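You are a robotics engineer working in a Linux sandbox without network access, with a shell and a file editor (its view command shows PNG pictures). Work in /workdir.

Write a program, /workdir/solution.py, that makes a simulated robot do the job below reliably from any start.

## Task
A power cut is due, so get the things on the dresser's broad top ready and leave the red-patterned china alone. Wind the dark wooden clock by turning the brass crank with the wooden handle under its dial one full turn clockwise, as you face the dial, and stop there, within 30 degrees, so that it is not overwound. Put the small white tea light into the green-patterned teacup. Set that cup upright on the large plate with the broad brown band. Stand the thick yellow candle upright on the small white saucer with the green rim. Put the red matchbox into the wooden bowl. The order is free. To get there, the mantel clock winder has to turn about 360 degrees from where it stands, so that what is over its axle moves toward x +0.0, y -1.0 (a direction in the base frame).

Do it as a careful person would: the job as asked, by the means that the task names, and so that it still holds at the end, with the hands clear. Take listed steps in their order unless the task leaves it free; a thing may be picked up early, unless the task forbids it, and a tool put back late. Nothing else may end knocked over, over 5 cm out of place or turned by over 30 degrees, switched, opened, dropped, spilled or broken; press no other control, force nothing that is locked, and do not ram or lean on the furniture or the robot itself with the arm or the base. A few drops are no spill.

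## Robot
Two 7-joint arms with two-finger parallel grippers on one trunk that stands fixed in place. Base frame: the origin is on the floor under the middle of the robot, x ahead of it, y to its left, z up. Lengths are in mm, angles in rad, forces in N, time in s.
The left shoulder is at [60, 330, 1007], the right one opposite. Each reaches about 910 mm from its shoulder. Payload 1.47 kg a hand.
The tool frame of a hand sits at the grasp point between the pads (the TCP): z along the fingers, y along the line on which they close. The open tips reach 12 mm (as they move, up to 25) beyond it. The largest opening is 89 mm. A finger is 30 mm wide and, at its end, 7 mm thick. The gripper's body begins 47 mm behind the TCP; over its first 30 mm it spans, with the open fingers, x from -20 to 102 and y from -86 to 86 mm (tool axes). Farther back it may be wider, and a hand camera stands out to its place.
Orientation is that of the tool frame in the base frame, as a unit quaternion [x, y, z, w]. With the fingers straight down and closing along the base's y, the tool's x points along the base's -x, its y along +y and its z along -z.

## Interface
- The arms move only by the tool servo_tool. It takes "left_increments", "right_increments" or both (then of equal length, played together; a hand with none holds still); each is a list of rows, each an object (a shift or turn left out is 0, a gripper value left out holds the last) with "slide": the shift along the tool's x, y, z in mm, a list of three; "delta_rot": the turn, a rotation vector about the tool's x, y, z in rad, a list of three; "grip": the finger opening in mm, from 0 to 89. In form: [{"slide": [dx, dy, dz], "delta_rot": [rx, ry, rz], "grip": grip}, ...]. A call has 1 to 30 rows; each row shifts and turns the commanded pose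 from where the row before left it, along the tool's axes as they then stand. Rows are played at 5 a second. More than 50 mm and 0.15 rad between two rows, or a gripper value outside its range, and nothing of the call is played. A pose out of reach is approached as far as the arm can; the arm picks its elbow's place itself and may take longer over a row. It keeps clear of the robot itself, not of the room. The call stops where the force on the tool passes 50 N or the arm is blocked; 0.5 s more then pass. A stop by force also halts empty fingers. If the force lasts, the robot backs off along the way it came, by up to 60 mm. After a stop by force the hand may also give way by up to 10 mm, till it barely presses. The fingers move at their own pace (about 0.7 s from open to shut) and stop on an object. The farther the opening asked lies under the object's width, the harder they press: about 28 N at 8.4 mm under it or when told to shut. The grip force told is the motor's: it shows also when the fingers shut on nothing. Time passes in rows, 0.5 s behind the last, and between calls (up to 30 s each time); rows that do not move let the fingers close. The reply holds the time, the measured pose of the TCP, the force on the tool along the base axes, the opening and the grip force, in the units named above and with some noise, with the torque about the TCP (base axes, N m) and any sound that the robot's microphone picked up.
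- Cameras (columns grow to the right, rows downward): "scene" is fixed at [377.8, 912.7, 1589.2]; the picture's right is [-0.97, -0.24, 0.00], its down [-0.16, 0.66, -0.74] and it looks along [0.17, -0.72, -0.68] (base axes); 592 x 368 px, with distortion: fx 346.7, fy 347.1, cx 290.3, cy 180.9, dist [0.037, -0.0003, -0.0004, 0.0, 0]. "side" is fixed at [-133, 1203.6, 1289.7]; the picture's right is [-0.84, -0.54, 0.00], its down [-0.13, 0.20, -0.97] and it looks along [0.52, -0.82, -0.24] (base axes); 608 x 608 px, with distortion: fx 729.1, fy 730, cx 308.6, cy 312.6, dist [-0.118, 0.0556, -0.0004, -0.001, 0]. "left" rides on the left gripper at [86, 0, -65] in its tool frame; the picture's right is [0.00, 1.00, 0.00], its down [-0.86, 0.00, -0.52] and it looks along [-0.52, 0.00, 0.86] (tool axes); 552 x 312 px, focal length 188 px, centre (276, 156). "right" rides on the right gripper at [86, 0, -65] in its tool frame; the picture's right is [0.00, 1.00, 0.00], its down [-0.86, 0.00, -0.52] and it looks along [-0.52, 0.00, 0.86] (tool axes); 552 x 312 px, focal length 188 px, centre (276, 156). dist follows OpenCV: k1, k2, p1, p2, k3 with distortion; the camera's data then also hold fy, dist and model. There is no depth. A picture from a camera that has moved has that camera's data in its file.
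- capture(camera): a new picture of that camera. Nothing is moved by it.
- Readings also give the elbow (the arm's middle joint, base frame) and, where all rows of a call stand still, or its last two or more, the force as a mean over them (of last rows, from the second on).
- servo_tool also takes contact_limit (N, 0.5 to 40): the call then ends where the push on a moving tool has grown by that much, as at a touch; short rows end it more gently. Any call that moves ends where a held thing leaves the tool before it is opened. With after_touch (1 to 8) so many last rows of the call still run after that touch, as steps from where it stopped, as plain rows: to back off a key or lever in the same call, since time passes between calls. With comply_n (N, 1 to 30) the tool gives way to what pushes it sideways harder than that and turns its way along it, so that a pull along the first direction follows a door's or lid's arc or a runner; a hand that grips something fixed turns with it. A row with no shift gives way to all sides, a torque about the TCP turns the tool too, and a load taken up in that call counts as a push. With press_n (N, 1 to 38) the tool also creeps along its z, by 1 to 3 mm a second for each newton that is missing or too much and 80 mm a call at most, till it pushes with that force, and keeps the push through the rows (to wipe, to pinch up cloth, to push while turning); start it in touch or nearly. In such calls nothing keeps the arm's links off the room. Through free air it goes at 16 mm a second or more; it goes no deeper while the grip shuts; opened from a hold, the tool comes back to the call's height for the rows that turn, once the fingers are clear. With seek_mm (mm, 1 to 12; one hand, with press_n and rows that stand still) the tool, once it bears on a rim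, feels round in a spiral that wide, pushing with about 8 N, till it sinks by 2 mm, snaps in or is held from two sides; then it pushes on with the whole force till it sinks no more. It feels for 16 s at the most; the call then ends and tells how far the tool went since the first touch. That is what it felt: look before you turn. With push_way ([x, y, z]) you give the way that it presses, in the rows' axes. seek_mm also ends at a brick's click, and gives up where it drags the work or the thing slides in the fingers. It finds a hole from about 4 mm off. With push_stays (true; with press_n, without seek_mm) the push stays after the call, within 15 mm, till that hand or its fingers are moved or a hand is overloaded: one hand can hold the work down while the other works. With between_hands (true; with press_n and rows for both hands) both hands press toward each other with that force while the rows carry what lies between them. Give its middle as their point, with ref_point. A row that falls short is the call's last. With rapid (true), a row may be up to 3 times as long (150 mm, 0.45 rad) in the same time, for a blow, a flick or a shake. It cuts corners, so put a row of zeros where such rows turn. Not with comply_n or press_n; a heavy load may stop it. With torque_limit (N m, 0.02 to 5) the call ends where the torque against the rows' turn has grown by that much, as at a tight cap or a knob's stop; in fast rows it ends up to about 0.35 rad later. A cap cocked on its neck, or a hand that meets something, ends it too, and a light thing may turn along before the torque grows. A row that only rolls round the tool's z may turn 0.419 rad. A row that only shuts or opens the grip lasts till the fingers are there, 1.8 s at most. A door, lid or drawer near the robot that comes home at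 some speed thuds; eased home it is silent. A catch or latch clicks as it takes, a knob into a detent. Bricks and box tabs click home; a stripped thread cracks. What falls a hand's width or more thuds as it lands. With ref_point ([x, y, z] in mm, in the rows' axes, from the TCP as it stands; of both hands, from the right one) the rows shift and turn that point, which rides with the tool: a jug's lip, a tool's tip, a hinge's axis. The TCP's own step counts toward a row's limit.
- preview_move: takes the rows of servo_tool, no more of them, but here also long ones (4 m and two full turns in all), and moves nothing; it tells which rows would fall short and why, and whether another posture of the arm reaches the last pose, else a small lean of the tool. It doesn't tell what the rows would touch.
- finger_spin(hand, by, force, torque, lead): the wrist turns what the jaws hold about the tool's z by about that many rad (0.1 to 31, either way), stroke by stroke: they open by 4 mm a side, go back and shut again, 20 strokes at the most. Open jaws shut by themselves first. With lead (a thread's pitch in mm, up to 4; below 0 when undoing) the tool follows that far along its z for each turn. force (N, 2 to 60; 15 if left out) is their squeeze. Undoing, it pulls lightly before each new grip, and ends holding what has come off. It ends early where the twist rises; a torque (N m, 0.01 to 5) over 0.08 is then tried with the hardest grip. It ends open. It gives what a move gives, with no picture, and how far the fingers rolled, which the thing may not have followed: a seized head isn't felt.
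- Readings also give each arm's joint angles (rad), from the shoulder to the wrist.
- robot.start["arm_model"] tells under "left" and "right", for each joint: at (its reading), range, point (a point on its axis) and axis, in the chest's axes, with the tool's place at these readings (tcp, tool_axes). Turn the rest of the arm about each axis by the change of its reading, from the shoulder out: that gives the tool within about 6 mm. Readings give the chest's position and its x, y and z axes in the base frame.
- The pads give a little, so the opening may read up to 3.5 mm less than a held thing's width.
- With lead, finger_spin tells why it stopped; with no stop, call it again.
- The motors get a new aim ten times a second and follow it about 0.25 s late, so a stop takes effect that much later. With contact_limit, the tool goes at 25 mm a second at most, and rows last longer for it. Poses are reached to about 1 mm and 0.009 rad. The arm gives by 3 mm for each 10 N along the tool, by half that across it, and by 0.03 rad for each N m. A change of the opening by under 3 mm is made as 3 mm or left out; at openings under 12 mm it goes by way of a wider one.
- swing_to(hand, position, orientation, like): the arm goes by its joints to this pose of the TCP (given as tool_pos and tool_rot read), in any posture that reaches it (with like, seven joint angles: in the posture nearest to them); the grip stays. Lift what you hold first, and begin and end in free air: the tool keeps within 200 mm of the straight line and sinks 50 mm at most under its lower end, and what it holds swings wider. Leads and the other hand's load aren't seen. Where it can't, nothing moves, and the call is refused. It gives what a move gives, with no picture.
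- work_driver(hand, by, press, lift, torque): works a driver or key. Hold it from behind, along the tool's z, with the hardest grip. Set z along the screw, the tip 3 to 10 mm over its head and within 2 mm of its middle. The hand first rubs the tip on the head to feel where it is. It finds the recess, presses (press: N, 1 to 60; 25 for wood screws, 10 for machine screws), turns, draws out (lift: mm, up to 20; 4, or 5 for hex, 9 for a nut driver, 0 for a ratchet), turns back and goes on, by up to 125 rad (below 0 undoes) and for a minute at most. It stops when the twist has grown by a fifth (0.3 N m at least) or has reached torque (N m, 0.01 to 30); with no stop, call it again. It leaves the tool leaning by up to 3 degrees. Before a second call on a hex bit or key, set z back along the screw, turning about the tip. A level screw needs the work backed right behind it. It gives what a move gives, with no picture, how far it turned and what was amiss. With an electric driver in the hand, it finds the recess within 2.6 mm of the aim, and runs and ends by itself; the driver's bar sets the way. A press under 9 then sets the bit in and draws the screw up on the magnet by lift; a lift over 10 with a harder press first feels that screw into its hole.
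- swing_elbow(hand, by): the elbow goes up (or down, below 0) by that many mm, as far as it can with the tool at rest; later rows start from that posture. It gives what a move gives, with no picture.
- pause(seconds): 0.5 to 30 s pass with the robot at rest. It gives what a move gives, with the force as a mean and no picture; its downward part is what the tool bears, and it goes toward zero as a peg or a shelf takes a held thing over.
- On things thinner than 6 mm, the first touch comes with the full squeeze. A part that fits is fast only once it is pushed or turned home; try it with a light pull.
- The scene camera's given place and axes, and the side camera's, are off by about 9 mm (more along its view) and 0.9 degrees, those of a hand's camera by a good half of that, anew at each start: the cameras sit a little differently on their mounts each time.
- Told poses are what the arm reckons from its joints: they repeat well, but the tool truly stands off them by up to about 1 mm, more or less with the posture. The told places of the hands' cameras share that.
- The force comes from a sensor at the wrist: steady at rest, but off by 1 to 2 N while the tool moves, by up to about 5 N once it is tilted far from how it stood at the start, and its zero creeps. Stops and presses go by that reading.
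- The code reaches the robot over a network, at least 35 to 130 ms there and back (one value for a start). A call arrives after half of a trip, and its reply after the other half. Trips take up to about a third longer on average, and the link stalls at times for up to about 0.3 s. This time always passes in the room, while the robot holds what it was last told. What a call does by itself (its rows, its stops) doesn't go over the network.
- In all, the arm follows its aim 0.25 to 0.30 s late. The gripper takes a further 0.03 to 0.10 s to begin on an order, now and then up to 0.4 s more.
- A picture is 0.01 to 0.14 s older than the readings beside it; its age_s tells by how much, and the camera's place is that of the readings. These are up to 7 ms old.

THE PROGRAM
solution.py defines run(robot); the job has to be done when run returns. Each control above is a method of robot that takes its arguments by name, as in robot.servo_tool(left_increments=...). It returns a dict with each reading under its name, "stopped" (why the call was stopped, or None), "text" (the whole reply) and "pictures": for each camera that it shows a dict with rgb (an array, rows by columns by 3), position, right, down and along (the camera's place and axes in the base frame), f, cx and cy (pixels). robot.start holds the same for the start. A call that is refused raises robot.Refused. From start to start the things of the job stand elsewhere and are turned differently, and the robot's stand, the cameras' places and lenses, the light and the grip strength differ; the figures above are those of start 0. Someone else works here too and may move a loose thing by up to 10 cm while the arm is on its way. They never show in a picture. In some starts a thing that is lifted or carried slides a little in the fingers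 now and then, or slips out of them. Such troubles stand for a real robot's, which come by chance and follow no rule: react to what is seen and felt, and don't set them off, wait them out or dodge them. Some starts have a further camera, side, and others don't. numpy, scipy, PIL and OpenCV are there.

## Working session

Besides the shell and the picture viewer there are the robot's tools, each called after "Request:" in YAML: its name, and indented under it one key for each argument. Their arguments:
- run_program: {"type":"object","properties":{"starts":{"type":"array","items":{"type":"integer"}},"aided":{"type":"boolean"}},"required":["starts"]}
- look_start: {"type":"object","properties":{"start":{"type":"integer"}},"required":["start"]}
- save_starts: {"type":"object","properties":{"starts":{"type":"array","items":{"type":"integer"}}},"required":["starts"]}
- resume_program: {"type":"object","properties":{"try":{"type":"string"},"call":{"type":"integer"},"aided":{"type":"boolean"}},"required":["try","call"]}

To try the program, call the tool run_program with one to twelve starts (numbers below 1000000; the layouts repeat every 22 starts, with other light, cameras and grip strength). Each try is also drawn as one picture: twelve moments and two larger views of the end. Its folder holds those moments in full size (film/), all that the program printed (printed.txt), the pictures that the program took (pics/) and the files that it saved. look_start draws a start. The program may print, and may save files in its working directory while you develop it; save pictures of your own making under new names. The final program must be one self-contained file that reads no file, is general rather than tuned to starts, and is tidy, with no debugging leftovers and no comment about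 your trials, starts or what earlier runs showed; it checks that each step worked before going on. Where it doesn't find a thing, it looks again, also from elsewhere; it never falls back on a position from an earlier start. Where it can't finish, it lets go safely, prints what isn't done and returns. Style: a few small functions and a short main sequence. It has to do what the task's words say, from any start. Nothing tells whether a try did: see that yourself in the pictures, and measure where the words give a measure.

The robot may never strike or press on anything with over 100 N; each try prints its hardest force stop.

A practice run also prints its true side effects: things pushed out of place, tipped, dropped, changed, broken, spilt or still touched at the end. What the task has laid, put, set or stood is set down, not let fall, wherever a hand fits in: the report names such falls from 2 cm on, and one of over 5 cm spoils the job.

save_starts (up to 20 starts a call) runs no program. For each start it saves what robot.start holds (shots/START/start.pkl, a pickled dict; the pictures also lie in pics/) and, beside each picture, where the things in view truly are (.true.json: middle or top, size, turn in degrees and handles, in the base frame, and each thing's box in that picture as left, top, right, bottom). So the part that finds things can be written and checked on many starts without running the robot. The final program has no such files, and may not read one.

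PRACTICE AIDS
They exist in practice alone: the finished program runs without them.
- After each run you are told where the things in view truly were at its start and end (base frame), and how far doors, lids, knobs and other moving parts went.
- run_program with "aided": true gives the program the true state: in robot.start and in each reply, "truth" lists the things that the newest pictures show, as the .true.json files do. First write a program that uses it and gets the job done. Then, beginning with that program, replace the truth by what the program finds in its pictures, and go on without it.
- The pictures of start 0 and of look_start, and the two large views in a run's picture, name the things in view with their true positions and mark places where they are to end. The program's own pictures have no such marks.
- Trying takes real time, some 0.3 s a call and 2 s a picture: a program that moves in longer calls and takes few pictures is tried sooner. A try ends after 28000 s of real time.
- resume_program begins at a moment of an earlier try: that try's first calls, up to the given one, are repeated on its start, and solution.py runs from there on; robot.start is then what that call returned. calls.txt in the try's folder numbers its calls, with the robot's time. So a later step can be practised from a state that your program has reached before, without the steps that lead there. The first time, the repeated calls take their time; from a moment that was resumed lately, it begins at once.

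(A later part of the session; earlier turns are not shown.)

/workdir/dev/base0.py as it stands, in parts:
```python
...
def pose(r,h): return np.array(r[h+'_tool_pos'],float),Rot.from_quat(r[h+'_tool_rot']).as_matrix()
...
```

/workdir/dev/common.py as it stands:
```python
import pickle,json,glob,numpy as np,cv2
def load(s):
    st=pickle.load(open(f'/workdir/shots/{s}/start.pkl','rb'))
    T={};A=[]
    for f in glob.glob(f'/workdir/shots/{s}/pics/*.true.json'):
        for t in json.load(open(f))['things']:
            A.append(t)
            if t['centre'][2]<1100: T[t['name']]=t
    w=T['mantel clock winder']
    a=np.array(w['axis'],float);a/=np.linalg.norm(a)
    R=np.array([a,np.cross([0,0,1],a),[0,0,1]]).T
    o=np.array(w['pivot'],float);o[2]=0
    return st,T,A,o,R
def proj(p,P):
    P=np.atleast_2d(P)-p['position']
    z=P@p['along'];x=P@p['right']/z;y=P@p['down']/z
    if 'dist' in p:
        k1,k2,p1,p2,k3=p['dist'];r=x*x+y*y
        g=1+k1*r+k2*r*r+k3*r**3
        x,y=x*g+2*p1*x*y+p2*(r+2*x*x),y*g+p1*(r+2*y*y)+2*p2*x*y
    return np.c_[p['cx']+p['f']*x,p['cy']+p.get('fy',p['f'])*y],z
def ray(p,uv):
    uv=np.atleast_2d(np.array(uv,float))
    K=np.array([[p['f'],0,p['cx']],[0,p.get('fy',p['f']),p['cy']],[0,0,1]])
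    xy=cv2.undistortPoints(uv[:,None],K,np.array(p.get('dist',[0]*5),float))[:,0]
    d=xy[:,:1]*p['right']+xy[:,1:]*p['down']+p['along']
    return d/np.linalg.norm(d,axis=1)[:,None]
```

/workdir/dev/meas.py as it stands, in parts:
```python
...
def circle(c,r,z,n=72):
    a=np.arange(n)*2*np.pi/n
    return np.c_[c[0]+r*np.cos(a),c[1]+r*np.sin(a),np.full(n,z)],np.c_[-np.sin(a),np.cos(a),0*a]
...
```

View /tmp/a.png

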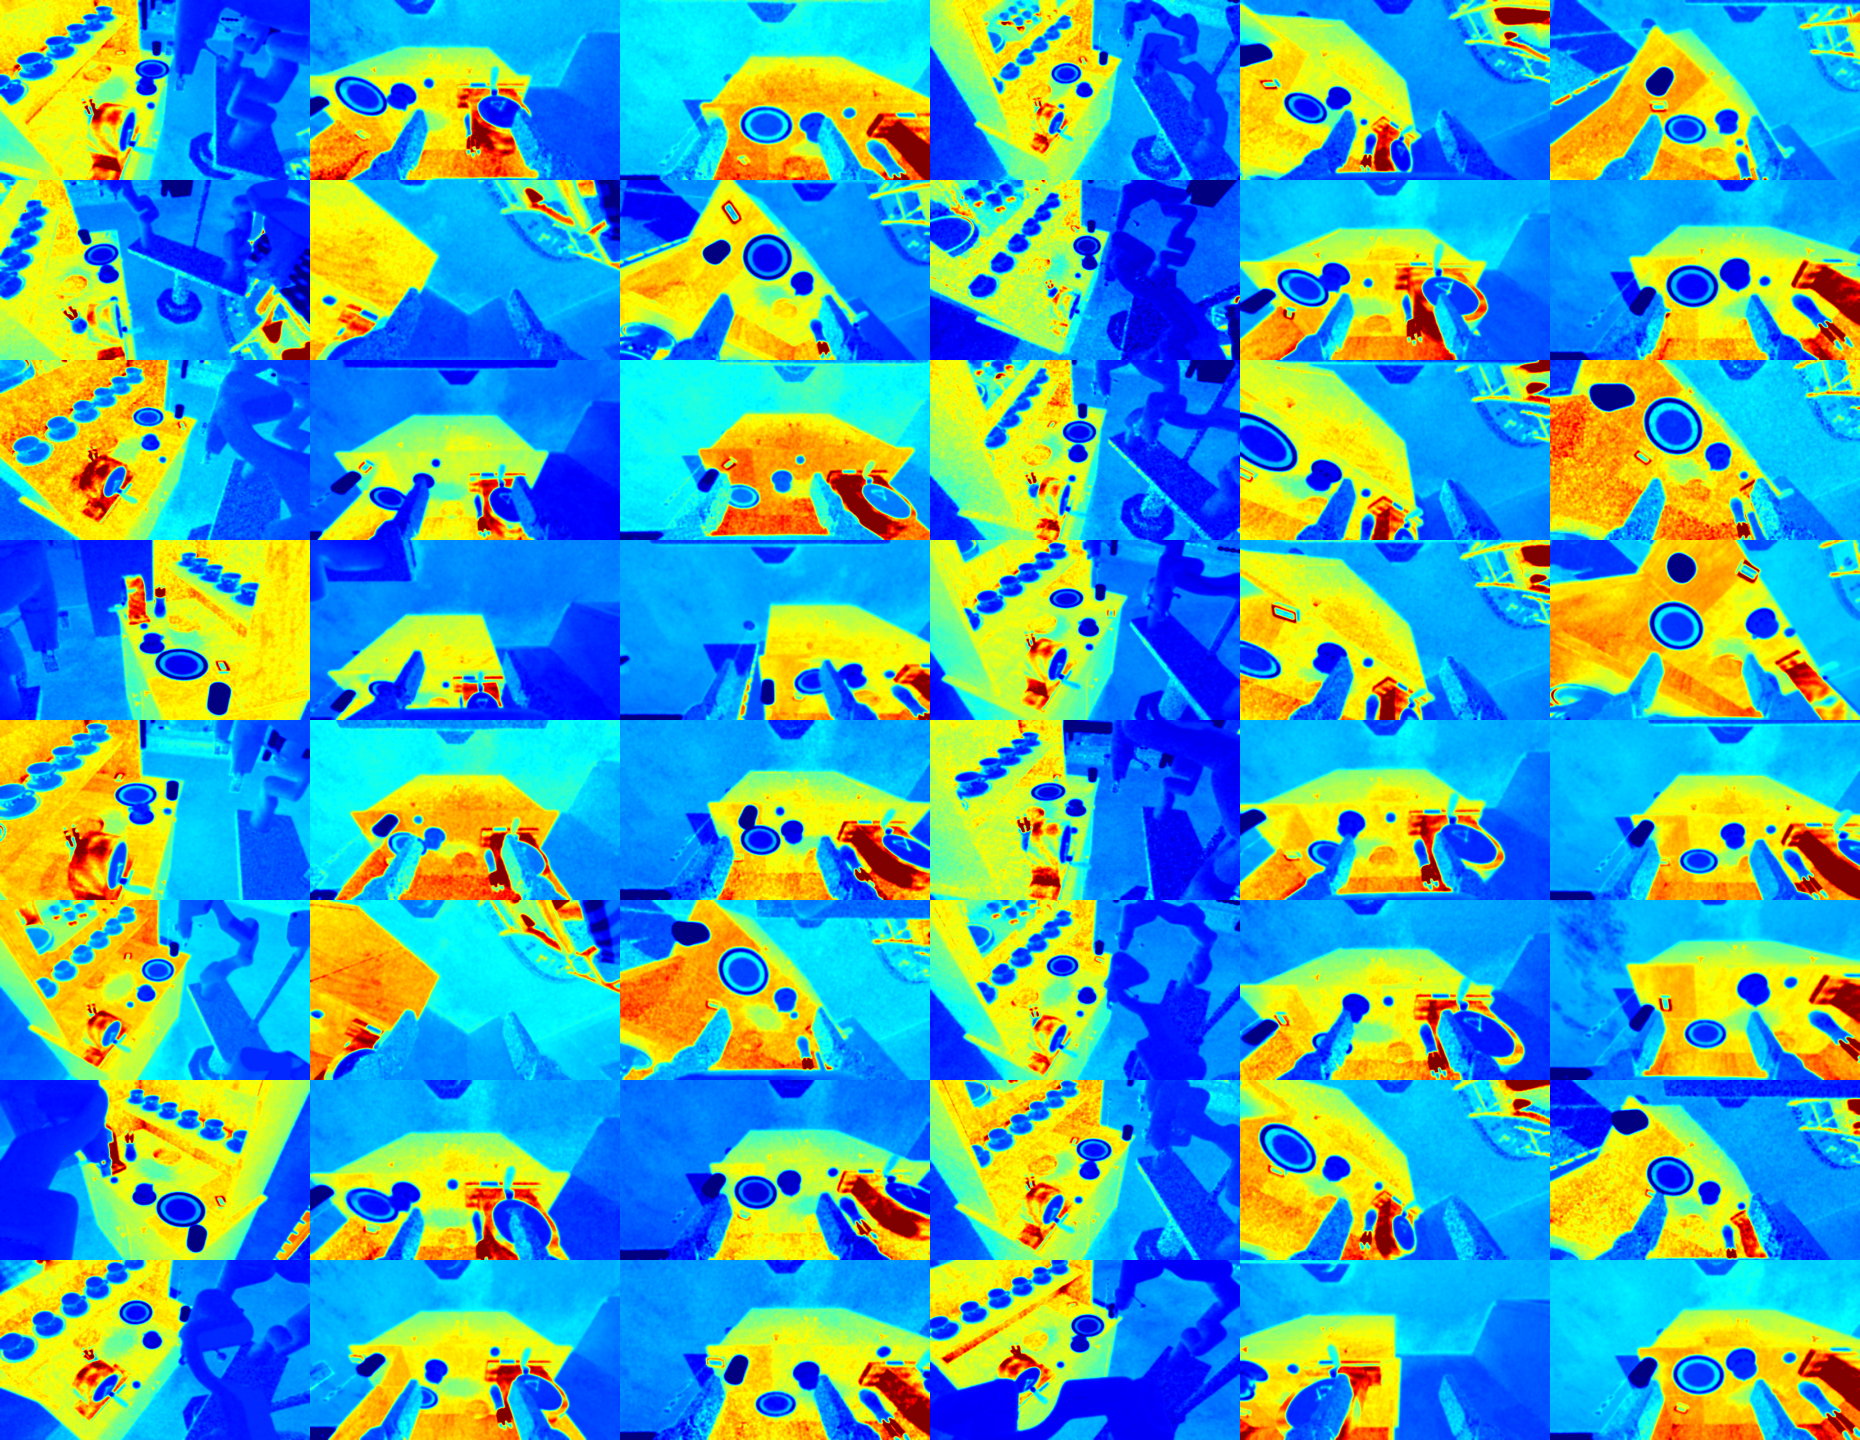

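```bash
cd /workdir/dev; cat > ov.py <<'E'
from common import *
def boxedges(b,o=np.zeros(3),R=np.eye(3)):
    u0,u1,v0,v1,z0,z1=b
    P=np.array([[u,v,z] for u in(u0,u1) for v in (v0,v1) for z in (z0,z1)])@R.T+o
    return [(P[i],P[j]) for i in range(8) for j in range(i) if bin(i^j).count('1')==1]
def drawseg(im,p,segs,col,sc=1):
    for a,b in segs:
        P=np.linspace(a,b,60);uv,z=proj(p,P)
        ok=(z>30)&(np.abs(((P-p['position'])@p['right'])/np.maximum(z,1))<1.7)&(np.abs(((P-p['position'])@p['down'])/np.maximum(z,1))<1.2)
        for i in range(59):
            if ok[i] and ok[i+1]: cv2.line(im,tuple(((uv[i]+.5)*sc*16-8).astype(int)),tuple(((uv[i+1]+.5)*sc*16-8).astype(int)),col,1,cv2.LINE_AA,4)
if __name__=='__main__':
    ims=[]
    for s in (1,2,10,19):
        st,T,A,o,R=load(s);p=st['pictures']['scene']
        im=cv2.resize(p['rgb'][...,::-1],None,fx=1.6,fy=1.6,interpolation=cv2.INTER_CUBIC)
        drawseg(im,p,boxedges((-110,150,-450,450,720,740))+boxedges((-80,-40,-20,20,740,1500))+boxedges((-110,-10,-80,80,1450,1600)),(0,255,0),1.6)
        ims.append(im)
    cv2.imwrite('/tmp/a.png',np.vstack([np.hstack(ims[:2]),np.hstack(ims[2:])]))
E
python ov.py
```

```text
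(no output)
```

View /tmp/a.png

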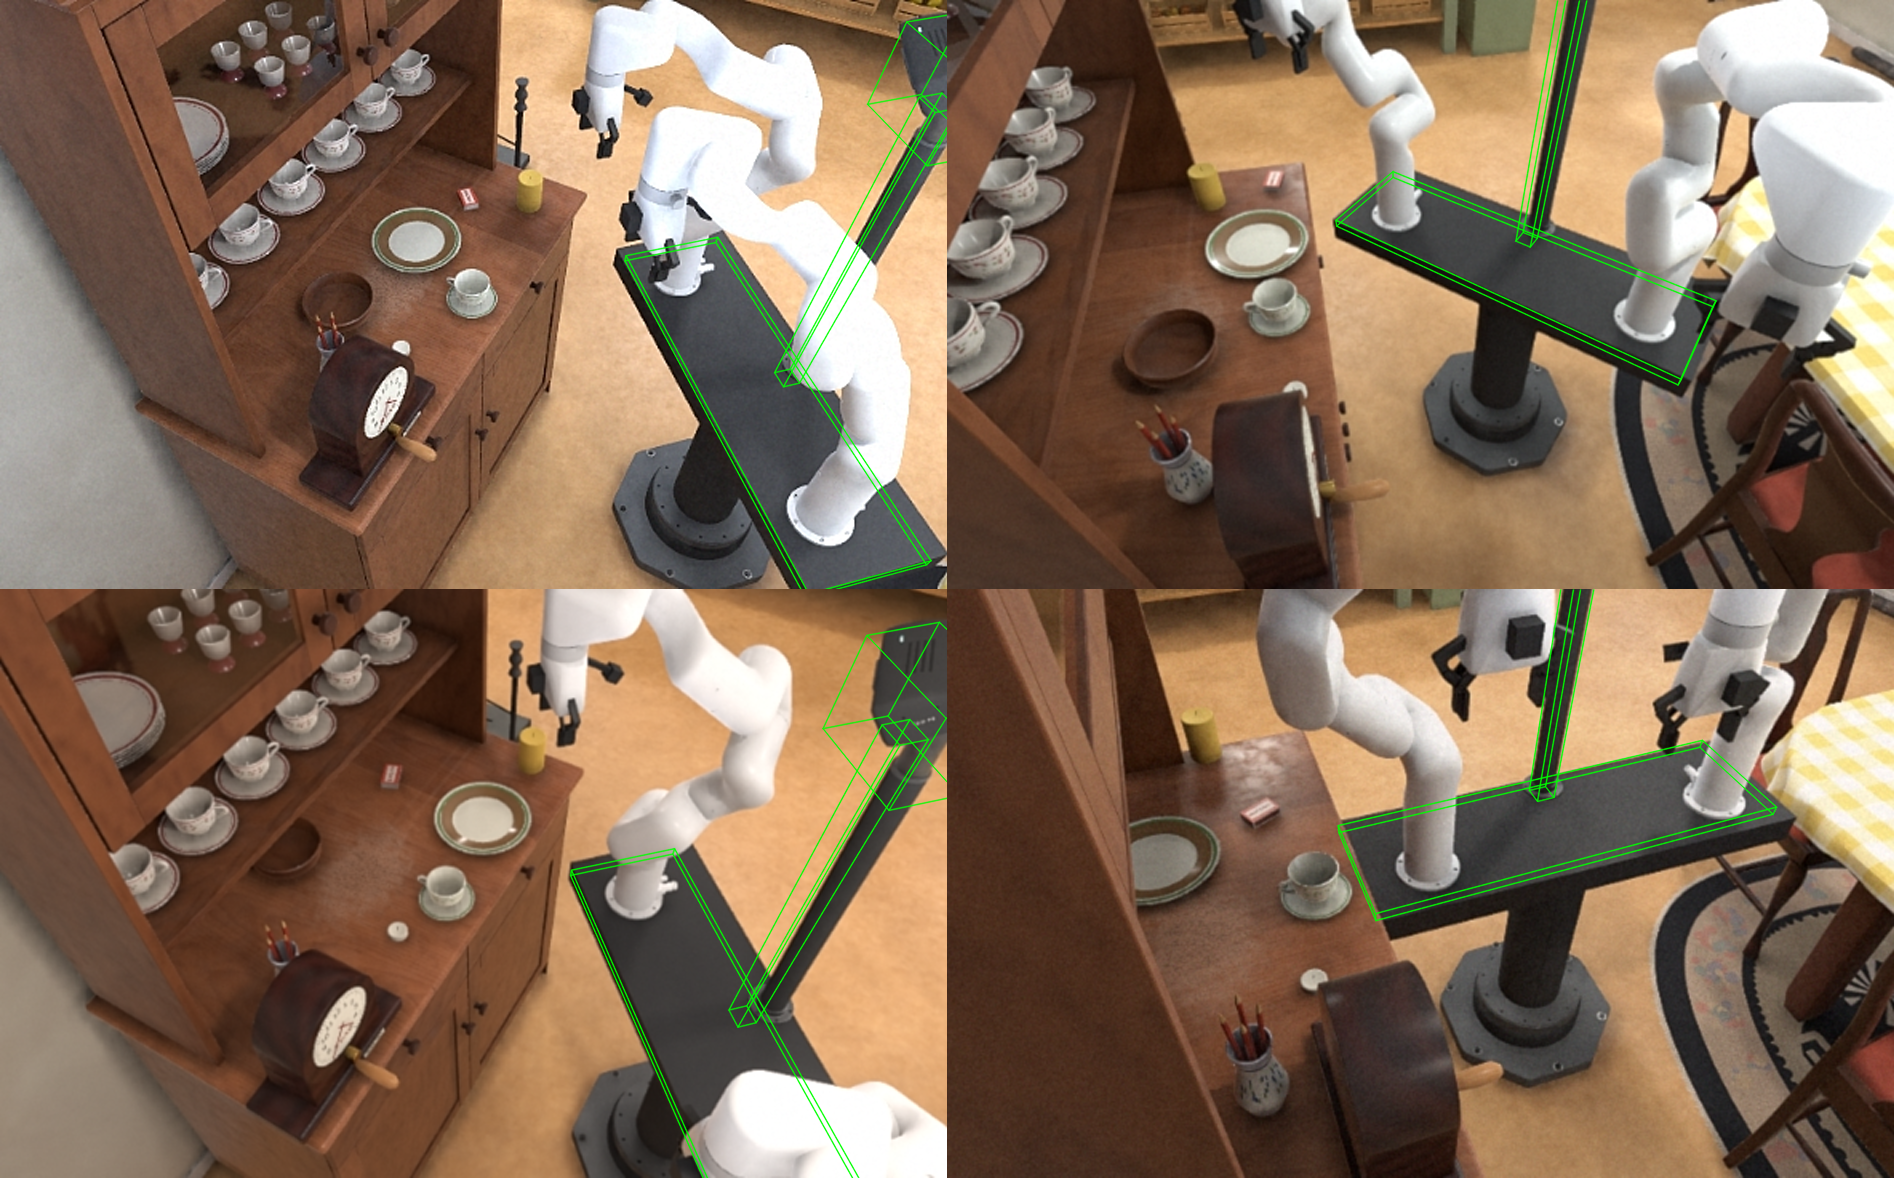

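```bash
mkdir -p /workdir/src; cd /workdir/src; cat > a_geom.py <<'E'
"""Gets the things on the dresser ready for a power cut.

The program knows the shapes of the things but not where they stand. It finds them in its pictures, plans each
move clear of the furniture and the china, and checks each step by sight or touch. Lengths are in mm, angles in
rad. A pose is (x, y, z, yaw) in the base frame; u, v and z are a thing's own forward, left and up.
"""
from collections import namedtuple

import cv2
import numpy as np
from scipy.sparse.csgraph import dijkstra
from scipy.spatial.transform import Rotation

TOP = 900.0
UP = np.array([0.0, 0.0, 1.0])
OPEN = 89.0
RANDOM = np.random.default_rng(0)


class Setback(Exception):
    """A step did not go as planned."""


# ---------------------------------------------------------------- shapes

def block(u0, u1, v0, v1, z0, z1):
    return [(u0 + u1) / 2, (v0 + v1) / 2, (z0 + z1) / 2, 0, (u1 - u0) / 2, (v1 - v0) / 2, (z1 - z0) / 2, 0, -1e4]


def drum(radius, z0, z1, hole=-1e4):
    return [0, 0, (z0 + z1) / 2, 0, 0, 0, (z1 - z0) / 2, radius, hole]


DRESSER = [block(0, 540, -500, 500, -25, 0), block(20, 535, -480, 480, -TOP, -25), block(255, 535, -485, 485, 0, 1000)]
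STAND = [block(-150, 150, -460, 460, 0, 740), block(-150, -90, -30, 30, 0, 1500), block(-200, -40, -100, 100, 1430, 1700)]
SHAPES = {
    'dresser': [block(0, 540, -500, 500, -60, 0), block(-25, 540, -500, 500, -TOP, -60),
                block(247, 540, 455, 495, 0, 600), block(247, 540, -495, -455, 0, 600), block(520, 600, -500, 500, 0, 600),
                block(307, 540, -500, 500, 244, 280), block(350, 540, -500, 500, 280, 345), block(215, 540, -500, 500, 535, 1200),
                block(-200, 600, 680, 1500, -TOP, 1200), block(150, 600, -1500, -560, -TOP, 1200)],
    'clock': [block(-10, 110, -150, 150, 0, 22), block(-2, 102, -92, 92, 0, 246), block(-100, 0, -45, 45, 28, 120)],
    'vase': [drum(40, 0, 182)],
    'plate': [drum(105, 0, 17)],
    'saucer': [drum(56, 0, 11)],
    'bowl': [drum(79, 25, 49, 66), drum(74, 0, 25, 55)],
    'cup': [drum(38, 0, 57), block(30, 64, -7, 7, 12, 56)],
    'candle': [drum(30, 0, 98)],
    'matchbox': [block(-30, 30, -19, 19, 0, 16)],
    'tea light': [drum(19, 0, 22)],
    'clutter': [block(-90, 540, -500, 500, 0, 246)],
}


def unit(vectors):
    return np.asarray(vectors, float) / np.linalg.norm(vectors, axis=-1, keepdims=True)


def wrap(angle):
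    return (angle + np.pi) % (2 * np.pi) - np.pi


def grid(*ranges):
    """Every combination of the values, one to a row."""
    return np.stack(np.meshgrid(*ranges, indexing='ij'), -1).reshape(-1, len(ranges)).astype(float)


def turned(points, yaw):
    u, v, z = np.moveaxis(np.asarray(points, float), -1, 0)
    return np.stack(np.broadcast_arrays(u * np.cos(yaw) - v * np.sin(yaw), u * np.sin(yaw) + v * np.cos(yaw), z), -1)


def to_base(pose, points):
    return pose[..., :3] + turned(points, pose[..., 3])


def to_own(pose, points):
    return turned(points - pose[..., :3], -pose[..., 3])


def placed(shape, pose):
    """The solids of a shape that stands at a pose."""
    solids = np.array(shape, float)
    solids[:, :3], solids[:, 3] = to_base(pose, solids[:, :3]), pose[3]
    return solids


def distances(points, solids):
    """The signed distance of each point from each solid."""
    def beyond(a, b):
        return np.sqrt(np.maximum(a, 0) ** 2 + np.maximum(b, 0) ** 2) + np.minimum(np.maximum(a, b), 0)
    x, y, z, yaw, half_u, half_v, half_z, radius, hole = solids.T.astype(np.float32)
    px, py, pz = np.moveaxis(points.astype(np.float32), -1, 0)[..., None]
    dx, dy = px - x, py - y
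    flat = beyond(abs(dx * np.cos(yaw) + dy * np.sin(yaw)) - half_u, abs(dy * np.cos(yaw) - dx * np.sin(yaw)) - half_v)
    return beyond(np.maximum(flat - radius, hole - flat), abs(pz - z) - half_z)


# ---------------------------------------------------------------- arms

def facing(heading, tilt):
    """Tool axes with the fingers tilted from straight down toward a heading and the camera on top."""
    return Rotation.from_euler('ZYZ', np.c_[heading, np.pi - tilt, np.full(np.shape(tilt), np.pi)]).as_matrix()


def fingertip(opening):
    """How far the fingertips reach beyond the TCP."""
    return np.sqrt(55 ** 2 - (opening / 2 - 9) ** 2) - 30


def hand_balls(opening):
    """Balls (x, y, z, radius) in the tool frame that fill the hand."""
    half, tip = opening / 2, fingertip(opening)
    side = [(x, half + y, tip - z, r) for x in (-10.5, 10.5) for y, z, r in ((3.5, 4, 5), (4, 15, 5.5), (5.5, 27, 7))]
    side += [(0, half + 9, tip - 40, 15), (0, half + 22, tip - 58, 18), (0, half / 2 + 38, -66, 22), (0, 28, -70, 26),
             (0, 20, -110, 35)]
    middle = [(0, 0, -68, 23), (0, 0, -150, 45), (0, 0, -200, 48), (0, 0, -250, 52), (-48, 0, -105, 30),
              (92, 0, -77, 24), (58, 0, -104, 15)]
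    return np.vstack([side, np.multiply(side, [1, -1, 1, 1]), middle])


class Arm:
    """One arm: its kinematics, its latest readings and its plain moves."""
    LOW = np.array([-2.9, -1.3, -2.0, 0.8, -2.7, -1.3, -2.8])
    HIGH = np.array([2.9, 1.75, 2.0, 2.7, 2.7, 2.5, 2.8])

    def __init__(self, robot, side):
        self.robot, self.side, self.cargo = robot, side, None
        model, chest = robot.start['arm_model'][side], np.array(robot.start['chest position'])
        self.zero, self.points, self.axes = np.array(model['at']), model['point'] + chest, unit(model['axis'])
        self.tcp, self.tool = model['tcp'] + chest, Rotation.from_matrix(np.transpose(model['tool_axes'])).as_matrix()
        self.shoulder, self.sense = self.points[0], np.sign(self.axes[0, 2])
        self.read(robot.start)

    def read(self, reply):
        self.q = np.array(reply[self.side + '_joint angles'])
        self.pos = np.array(reply[self.side + '_tool_pos'])
        self.rot = Rotation.from_quat(reply[self.side + '_tool_rot']).as_matrix()
        self.opening = min(reply[self.side + '_grip_width'], OPEN)
        return reply.get('stopped')

    def chain(self, q):
        """Joint points, joint axes, TCP and tool axes for each row of joint angles."""
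        rot, shift, points, axes = np.tile(np.eye(3), (len(q), 1, 1)), 0, [], []
        for point, axis, angle in zip(self.points, self.axes, (q - self.zero).T):
            points.append(rot @ point + shift)
            axes.append(rot @ axis)
            rot = rot @ Rotation.from_rotvec(np.outer(angle, axis)).as_matrix()
            shift = points[-1] - rot @ point
        return np.stack(points, 1), np.stack(axes, 1), rot @ self.tcp + shift, rot @ self.tool

    def solve(self, pos, rot, q=None):
        """Joint angles for each tool pose, by least change from q or an elbow-up posture, and which of them reach."""
        if q is None:
            wrist = pos - 247 * rot[:, :, 2] - self.shoulder
            q = np.tile([0, 0.3, 0, 1.4, 0, 0.9, 0], (len(pos), 1))
            q[:, 0] = self.sense * np.arctan2(wrist[:, 1], wrist[:, 0])
        for _ in range(24):
            points, axes, now, now_rot = self.chain(q)
            error = np.c_[(pos - now) / 300, Rotation.from_matrix(rot @ now_rot.transpose(0, 2, 1)).as_rotvec()]
            motion = np.concatenate([np.cross(axes, now[:, None] - points) / 300, axes], 2)
            step = (motion @ np.linalg.solve(motion.transpose(0, 2, 1) @ motion + 1e-3 * np.eye(6), error[..., None]))[..., 0]
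            q = np.clip(q + step / np.maximum(1, abs(step).max(1, keepdims=True) / 0.35), self.LOW, self.HIGH)
        return q, abs(error).max(1) < 0.002

    def balls(self, q, opening):
        """Centres and radii of balls that fill the arm from above the shoulder to the fingertips."""
        points, axes, pos, rot = self.chain(q)
        upper, elbow, wrist = points[:, 2], points[:, 3], points[:, 4]
        forearm = axes[:, 4] * np.sum((elbow - wrist) * axes[:, 4], 1, keepdims=True)
        links = [(0.3 * self.shoulder + 0.7 * upper, 75), (elbow, 90), (wrist + 0.8 * forearm, 75), (wrist + 0.55 * forearm, 62)]
        links += [(wrist + back * forearm + out * axes[:, 5], 54) for back in (0, 0.27) for out in (-42, 42)]
        hand = hand_balls(opening)
        centres = np.concatenate([np.stack([c for c, _ in links], 1), pos[:, None] + hand[:, :3] @ rot.transpose(0, 2, 1)], 1)
        return centres, np.r_[[r for _, r in links], hand[:, 3]]

    def gaps(self, q, opening, solids):
        """For each row of joint angles, the arm's gap to each solid."""
        centres, radii = self.balls(q, opening)
        return (distances(centres, solids) - radii[:, None].astype(np.float32)).min(1)

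    def solids(self, q):
        """The arm as an obstacle to the other one."""
        centres, radii = self.balls(q[None], OPEN)
        return np.vstack([placed([drum(r, -r, r)], np.r_[c, 0]) for c, r in zip(centres[0], radii) if r > 17])

    def swing(self, q):
        _, _, pos, rot = self.chain(q[None])
        try:
            reply = self.robot.swing_to(hand=self.side, position=pos[0].tolist(), like=q.tolist(),
                                        orientation=Rotation.from_matrix(rot[0]).as_quat().tolist())
        except self.robot.Refused as refusal:
            raise Setback(f'the {self.side} arm refused a move: {refusal}')
        if self.read(reply):
            raise Setback(f'the {self.side} arm was stopped: {reply["stopped"]}')

    def slide(self, *positions, step=20, **options):
        """Moves the TCP in straight lines through the positions; returns why it was stopped, if it was."""
        rows = []
        for start, end in zip((self.pos,) + positions, positions):
            count = int(np.linalg.norm(end - start) // step) + 1
            rows += [{'slide': ((end - start) @ self.rot / count).tolist()}] * count
        for first in range(0, len(rows), 30):
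            stopped = self.read(self.robot.servo_tool(**{self.side + '_increments': rows[first:first + 30]}, **options))
            if stopped:
                return stopped
        if np.linalg.norm(self.pos - positions[-1]) > 6:
            raise Setback(f'the {self.side} hand fell short')

    def grip(self, opening):
        self.read(self.robot.servo_tool(**{self.side + '_increments': [{'grip': float(np.clip(opening, 0, OPEN))}]}))
E
cd /workdir/dev; cat > t1.py <<'E'
import sys;sys.path.insert(0,'../src')
from common import load,proj
from a_geom import *
class R: pass
ims=[]
for s in (1,2,10,19):
    st,T,A,o,_=load(s);p=st['pictures']['scene'];r=R();r.start=st
    im=cv2.resize(p['rgb'][...,::-1],None,fx=1.6,fy=1.6,interpolation=cv2.INTER_CUBIC)
    for h in('left','right'):
        a=Arm(r,h);c,rad=a.balls(a.q[None],89);uv,z=proj(p,c[0])
        for (u,v),zz,rr in zip(uv,z,rad): cv2.circle(im,(int(u*1.6),int(v*1.6)),int(rr*p['f']/zz*1.6),(0,255,0),1)
    ims.append(im)
cv2.imwrite('/tmp/a.png',np.vstack([np.hstack(ims[:2]),np.hstack(ims[2:])]))
print([fingertip(w) for w in (89,60,38,0)])
E
python t1.py
```

```text
[np.float64(12.008927622589937), np.float64(20.833060108555337), np.float64(24.083269131959838), np.float64(24.258639865002145)]
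```

View /tmp/a.png

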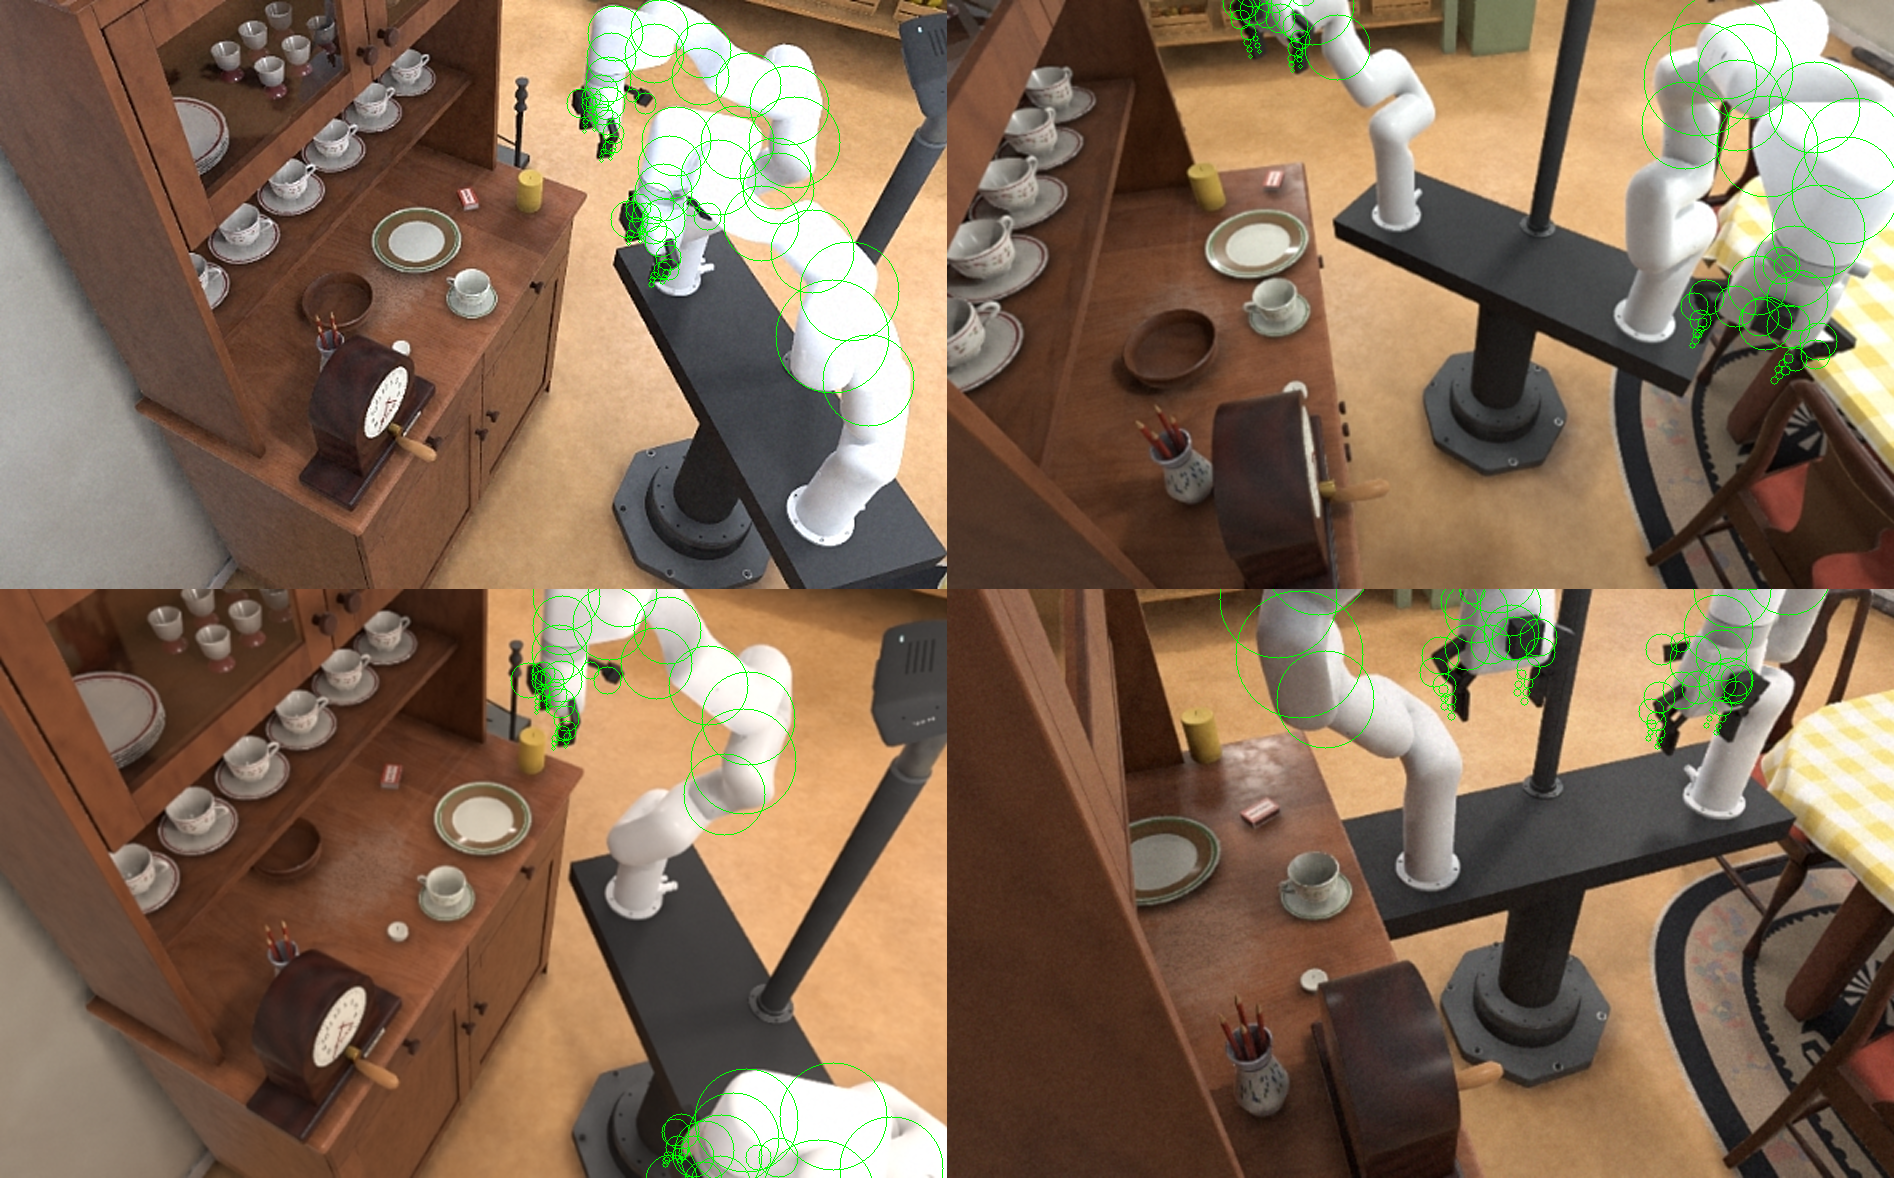

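```bash
cd /workdir/src; cat > b_see.py <<'E'


# ---------------------------------------------------------------- seeing

class View:
    """An undistorted picture with its camera's pose; `free` tells where the robot does not hide the room."""

    def __init__(self, picture, arms, owner=None):
        self.owner, self.told = owner, np.array(picture['position'])
        self.axes = np.array([picture[name] for name in ('right', 'down', 'along')])
        self.lens = np.array([[picture['f'], 0, picture['cx']], [0, picture.get('fy', picture['f']), picture['cy']], [0, 0, 1]])
        self.rgb = cv2.undistort(picture['rgb'], self.lens, np.array(picture.get('dist', [0.0] * 5))).astype(np.float32)
        self.free = (self.rgb.sum(2) > 0).astype(np.float32)
        for arm in arms:
            centres, radii = arm.balls(arm.q[None], arm.opening)
            for pixel, depth, radius in zip(*self.project(centres[0]), radii + 6):
                if depth > radius + 20:
                    cv2.circle(self.free, pixel.round().astype(int), int(radius * self.lens[0, 0] / depth), 0, -1)
        red, green, blue = np.moveaxis(np.log(cv2.GaussianBlur(self.rgb, (0, 0), 1.2) + 4), -1, 0)
        redness = red + blue / 2 - 1.5 * green
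        self.wood = np.clip((redness - np.median(redness[redness > 0.22]) + 0.13) / 0.05, -1, 1)

    @property
    def centre(self):
        return self.told

    def project(self, points):
        seen = (points - self.centre) @ (self.lens @ self.axes).T
        return seen[..., :2] / np.maximum(seen[..., 2:], 1e-3), seen[..., 2]

    def rays(self, pixels):
        return np.c_[pixels, np.ones(len(pixels))] @ np.linalg.inv(self.lens @ self.axes).T


def climb(score, start, steps, rounds):
    """The best values near start and their score, by a grid search that narrows."""
    steps = np.array(steps, float)
    pattern = grid(*[(0, -1, 1, -2, 2) if step else (0,) for step in steps])
    for _ in range(rounds):
        tries = start + pattern * steps
        scores = score(tries)
        start, steps = tries[scores.argmax()], steps / 2
    return start, scores.max()


def dresser_score(views, count, band):
    """Scores dresser poses by how well their outline matches the wood in the views, within a band round its edge."""
    origins, rays, wood = [], [], []
    for view in views:
        rows, columns = np.nonzero((abs(cv2.blur(np.sign(view.wood), (band, band))) < 0.99) & (view.free > 0))
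        chosen = RANDOM.integers(len(rows), size=count // len(views))
        rays.append(view.rays(np.c_[columns, rows][chosen]))
        origins.append(np.tile(view.centre, (len(chosen), 1)))
        wood.append(view.wood[rows, columns][chosen])
    origins, rays, wood = np.vstack(origins), np.vstack(rays), np.concatenate(wood)

    def hits(poses):
        start, way = to_own(poses[:, None], origins), turned(rays, -poses[:, 3:]) + 1e-9
        middle = [(np.array(box[:3]) - start) / way for box in DRESSER]
        half = [np.array(box[4:7]) / abs(way) for box in DRESSER]
        return np.any([np.maximum((m - h).max(2), 0) < (m + h).min(2) for m, h in zip(middle, half)], 0)
    return lambda poses: np.concatenate([hits(part) @ wood for part in np.array_split(poses, len(poses) // 300 + 1)])


def find_dresser(views, pose=None):
    if pose is None:
        places = grid(np.arange(350, 800, 75), np.arange(-750, 751, 75), [TOP], np.radians(np.arange(-120, 121, 12)))
        poses = np.c_[turned(places[:, :3], places[:, 3]), places[:, 3]]
        score = dresser_score(views, 900, 301)
        best = poses[np.argsort(-score(poses))[:5]]
        pose, _ = max((climb(score, start, (40, 40, 0, 0.1), 3) for start in best), key=lambda found: found[1])
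    return climb(dresser_score(views, 9000, 25), pose, (16, 16, 0, 0.02), 5)[0]
E
cd /workdir/dev; cat > lib.py <<'E'
import sys,glob,time,pickle,json
_src=''.join(open(f).read() for f in sorted(glob.glob('/workdir/src/[a-e]_*.py')))
exec(compile(_src,'core','exec'))
import common
class Fake:
    class Refused(Exception):pass
    def __init__(s,st): s.start=st
E
cat > t2.py <<'E'
from lib import *
from ov import drawseg,boxedges
ims=[];out={}
for s in range(24):
    st,T,A,o,Rc=common.load(s);r=Fake(st)
    arms=[Arm(r,h) for h in('left','right')]
    views=[View(p,arms) for p in st['pictures'].values()]
    t=time.time();d=find_dresser(views);out[s]=d
    S=np.array(sorted({tuple(t['centre']) for t in A if t['name']=='saucer' and t['centre'][2]>1100})).reshape(-1,3)
    print(s,round(time.time()-t,1),d[:2].round(),np.degrees(d[3]).round(1),'clock',to_own(d,o)[:2].round(),to_own(d,S)[:,:2].round().tolist())
    for c in('scene','left','right'):
        p=st['pictures'][c];im=p['rgb'][...,::-1].copy()
        for b in DRESSER:
            drawseg(im,p,boxedges((b[0]-b[4],b[0]+b[4],b[1]-b[5],b[1]+b[5],b[2]-b[6],b[2]+b[6]),d[:3],Rotation.from_euler('z',d[3]).as_matrix()),(0,255,0))
        ims.append(cv2.resize(im,(552,330)))
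cv2.imwrite('/tmp/a.png',np.vstack([np.hstack(ims[i:i+3]) for i in (0,3,6,18,57)]))
E
python t2.py
```

```text
0 3.2 [490. 241.] -0.3 clock [ 38. 339.] []
1 3.0 [ 590. -175.] -44.2 clock [ 44. 341.] []
2 3.1 [ 522. -169.] -46.1 clock [ 34. 384.] [[434.0, -353.0], [431.0, -208.0]]
3 3.0 [499. -49.] -1.0 clock [ -6. 279.] []
4 2.9 [498. -53.] 0.2 clock [120. 283.] []
5 2.9 [ 442. -248.] -44.2 clock [ 48. 409.] [[425.0, -210.0], [427.0, -65.0]]
6 2.8 [587. 442.] 0.4 clock [ 46. 348.] []
7 2.8 [ 526. -180.] -44.7 clock [ 33. 320.] [[414.0, -358.0], [415.0, -214.0], [416.0, -68.0]]
8 2.8 [494.  46.] -0.1 clock [ 92. 284.] []
9 2.7 [492. -55.] 0.9 clock [ 44. 344.] []
10 2.8 [ 447. -244.] -45.6 clock [ 37. 375.] []
11 2.6 [487. 159.] 0.0 clock [ 43. 346.] []
12 2.6 [490.  48.] 0.1 clock [ 41. 249.] []
13 2.8 [ 529. -176.] -45.5 clock [ 29. 359.] []
14 2.9 [487. 160.] -0.4 clock [ 77. 271.] []
15 3.0 [492. 158.] -0.7 clock [ -0. 272.] []
16 3.0 [491. 247.] 0.1 clock [ 79. 283.] []
17 3.1 [ 421. -277.] -44.8 clock [ 83. 279.] [[420.0, -364.0], [421.0, -220.0], [421.0, -75.0], [421.0, 70.0]]
18 3.1 [ 459. -249.] -46.0 clock [ 23. 345.] [[421.0, -353.0], [418.0, -207.0], [416.0, -63.0]]
19 3.0 [ 261. -500.] -90.8 clock [ 25. 345.] []
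20 3.0 [ 453. -253.] -44.3 clock [ 34. 252.] []
21 3.1 [ 432. -259.] -46.3 clock [ 85. 260.] [[435.0, -375.0], [432.0, -230.0], [428.0, -85.0], [425.0, 59.0]]
22 2.9 [492. 257.] -0.2 clock [ 37. 323.] []
23 2.9 [ 596. -173.] -44.5 clock [ 40. 335.] [[418.0, -365.0], [420.0, -220.0], [421.0, -75.0]]
```

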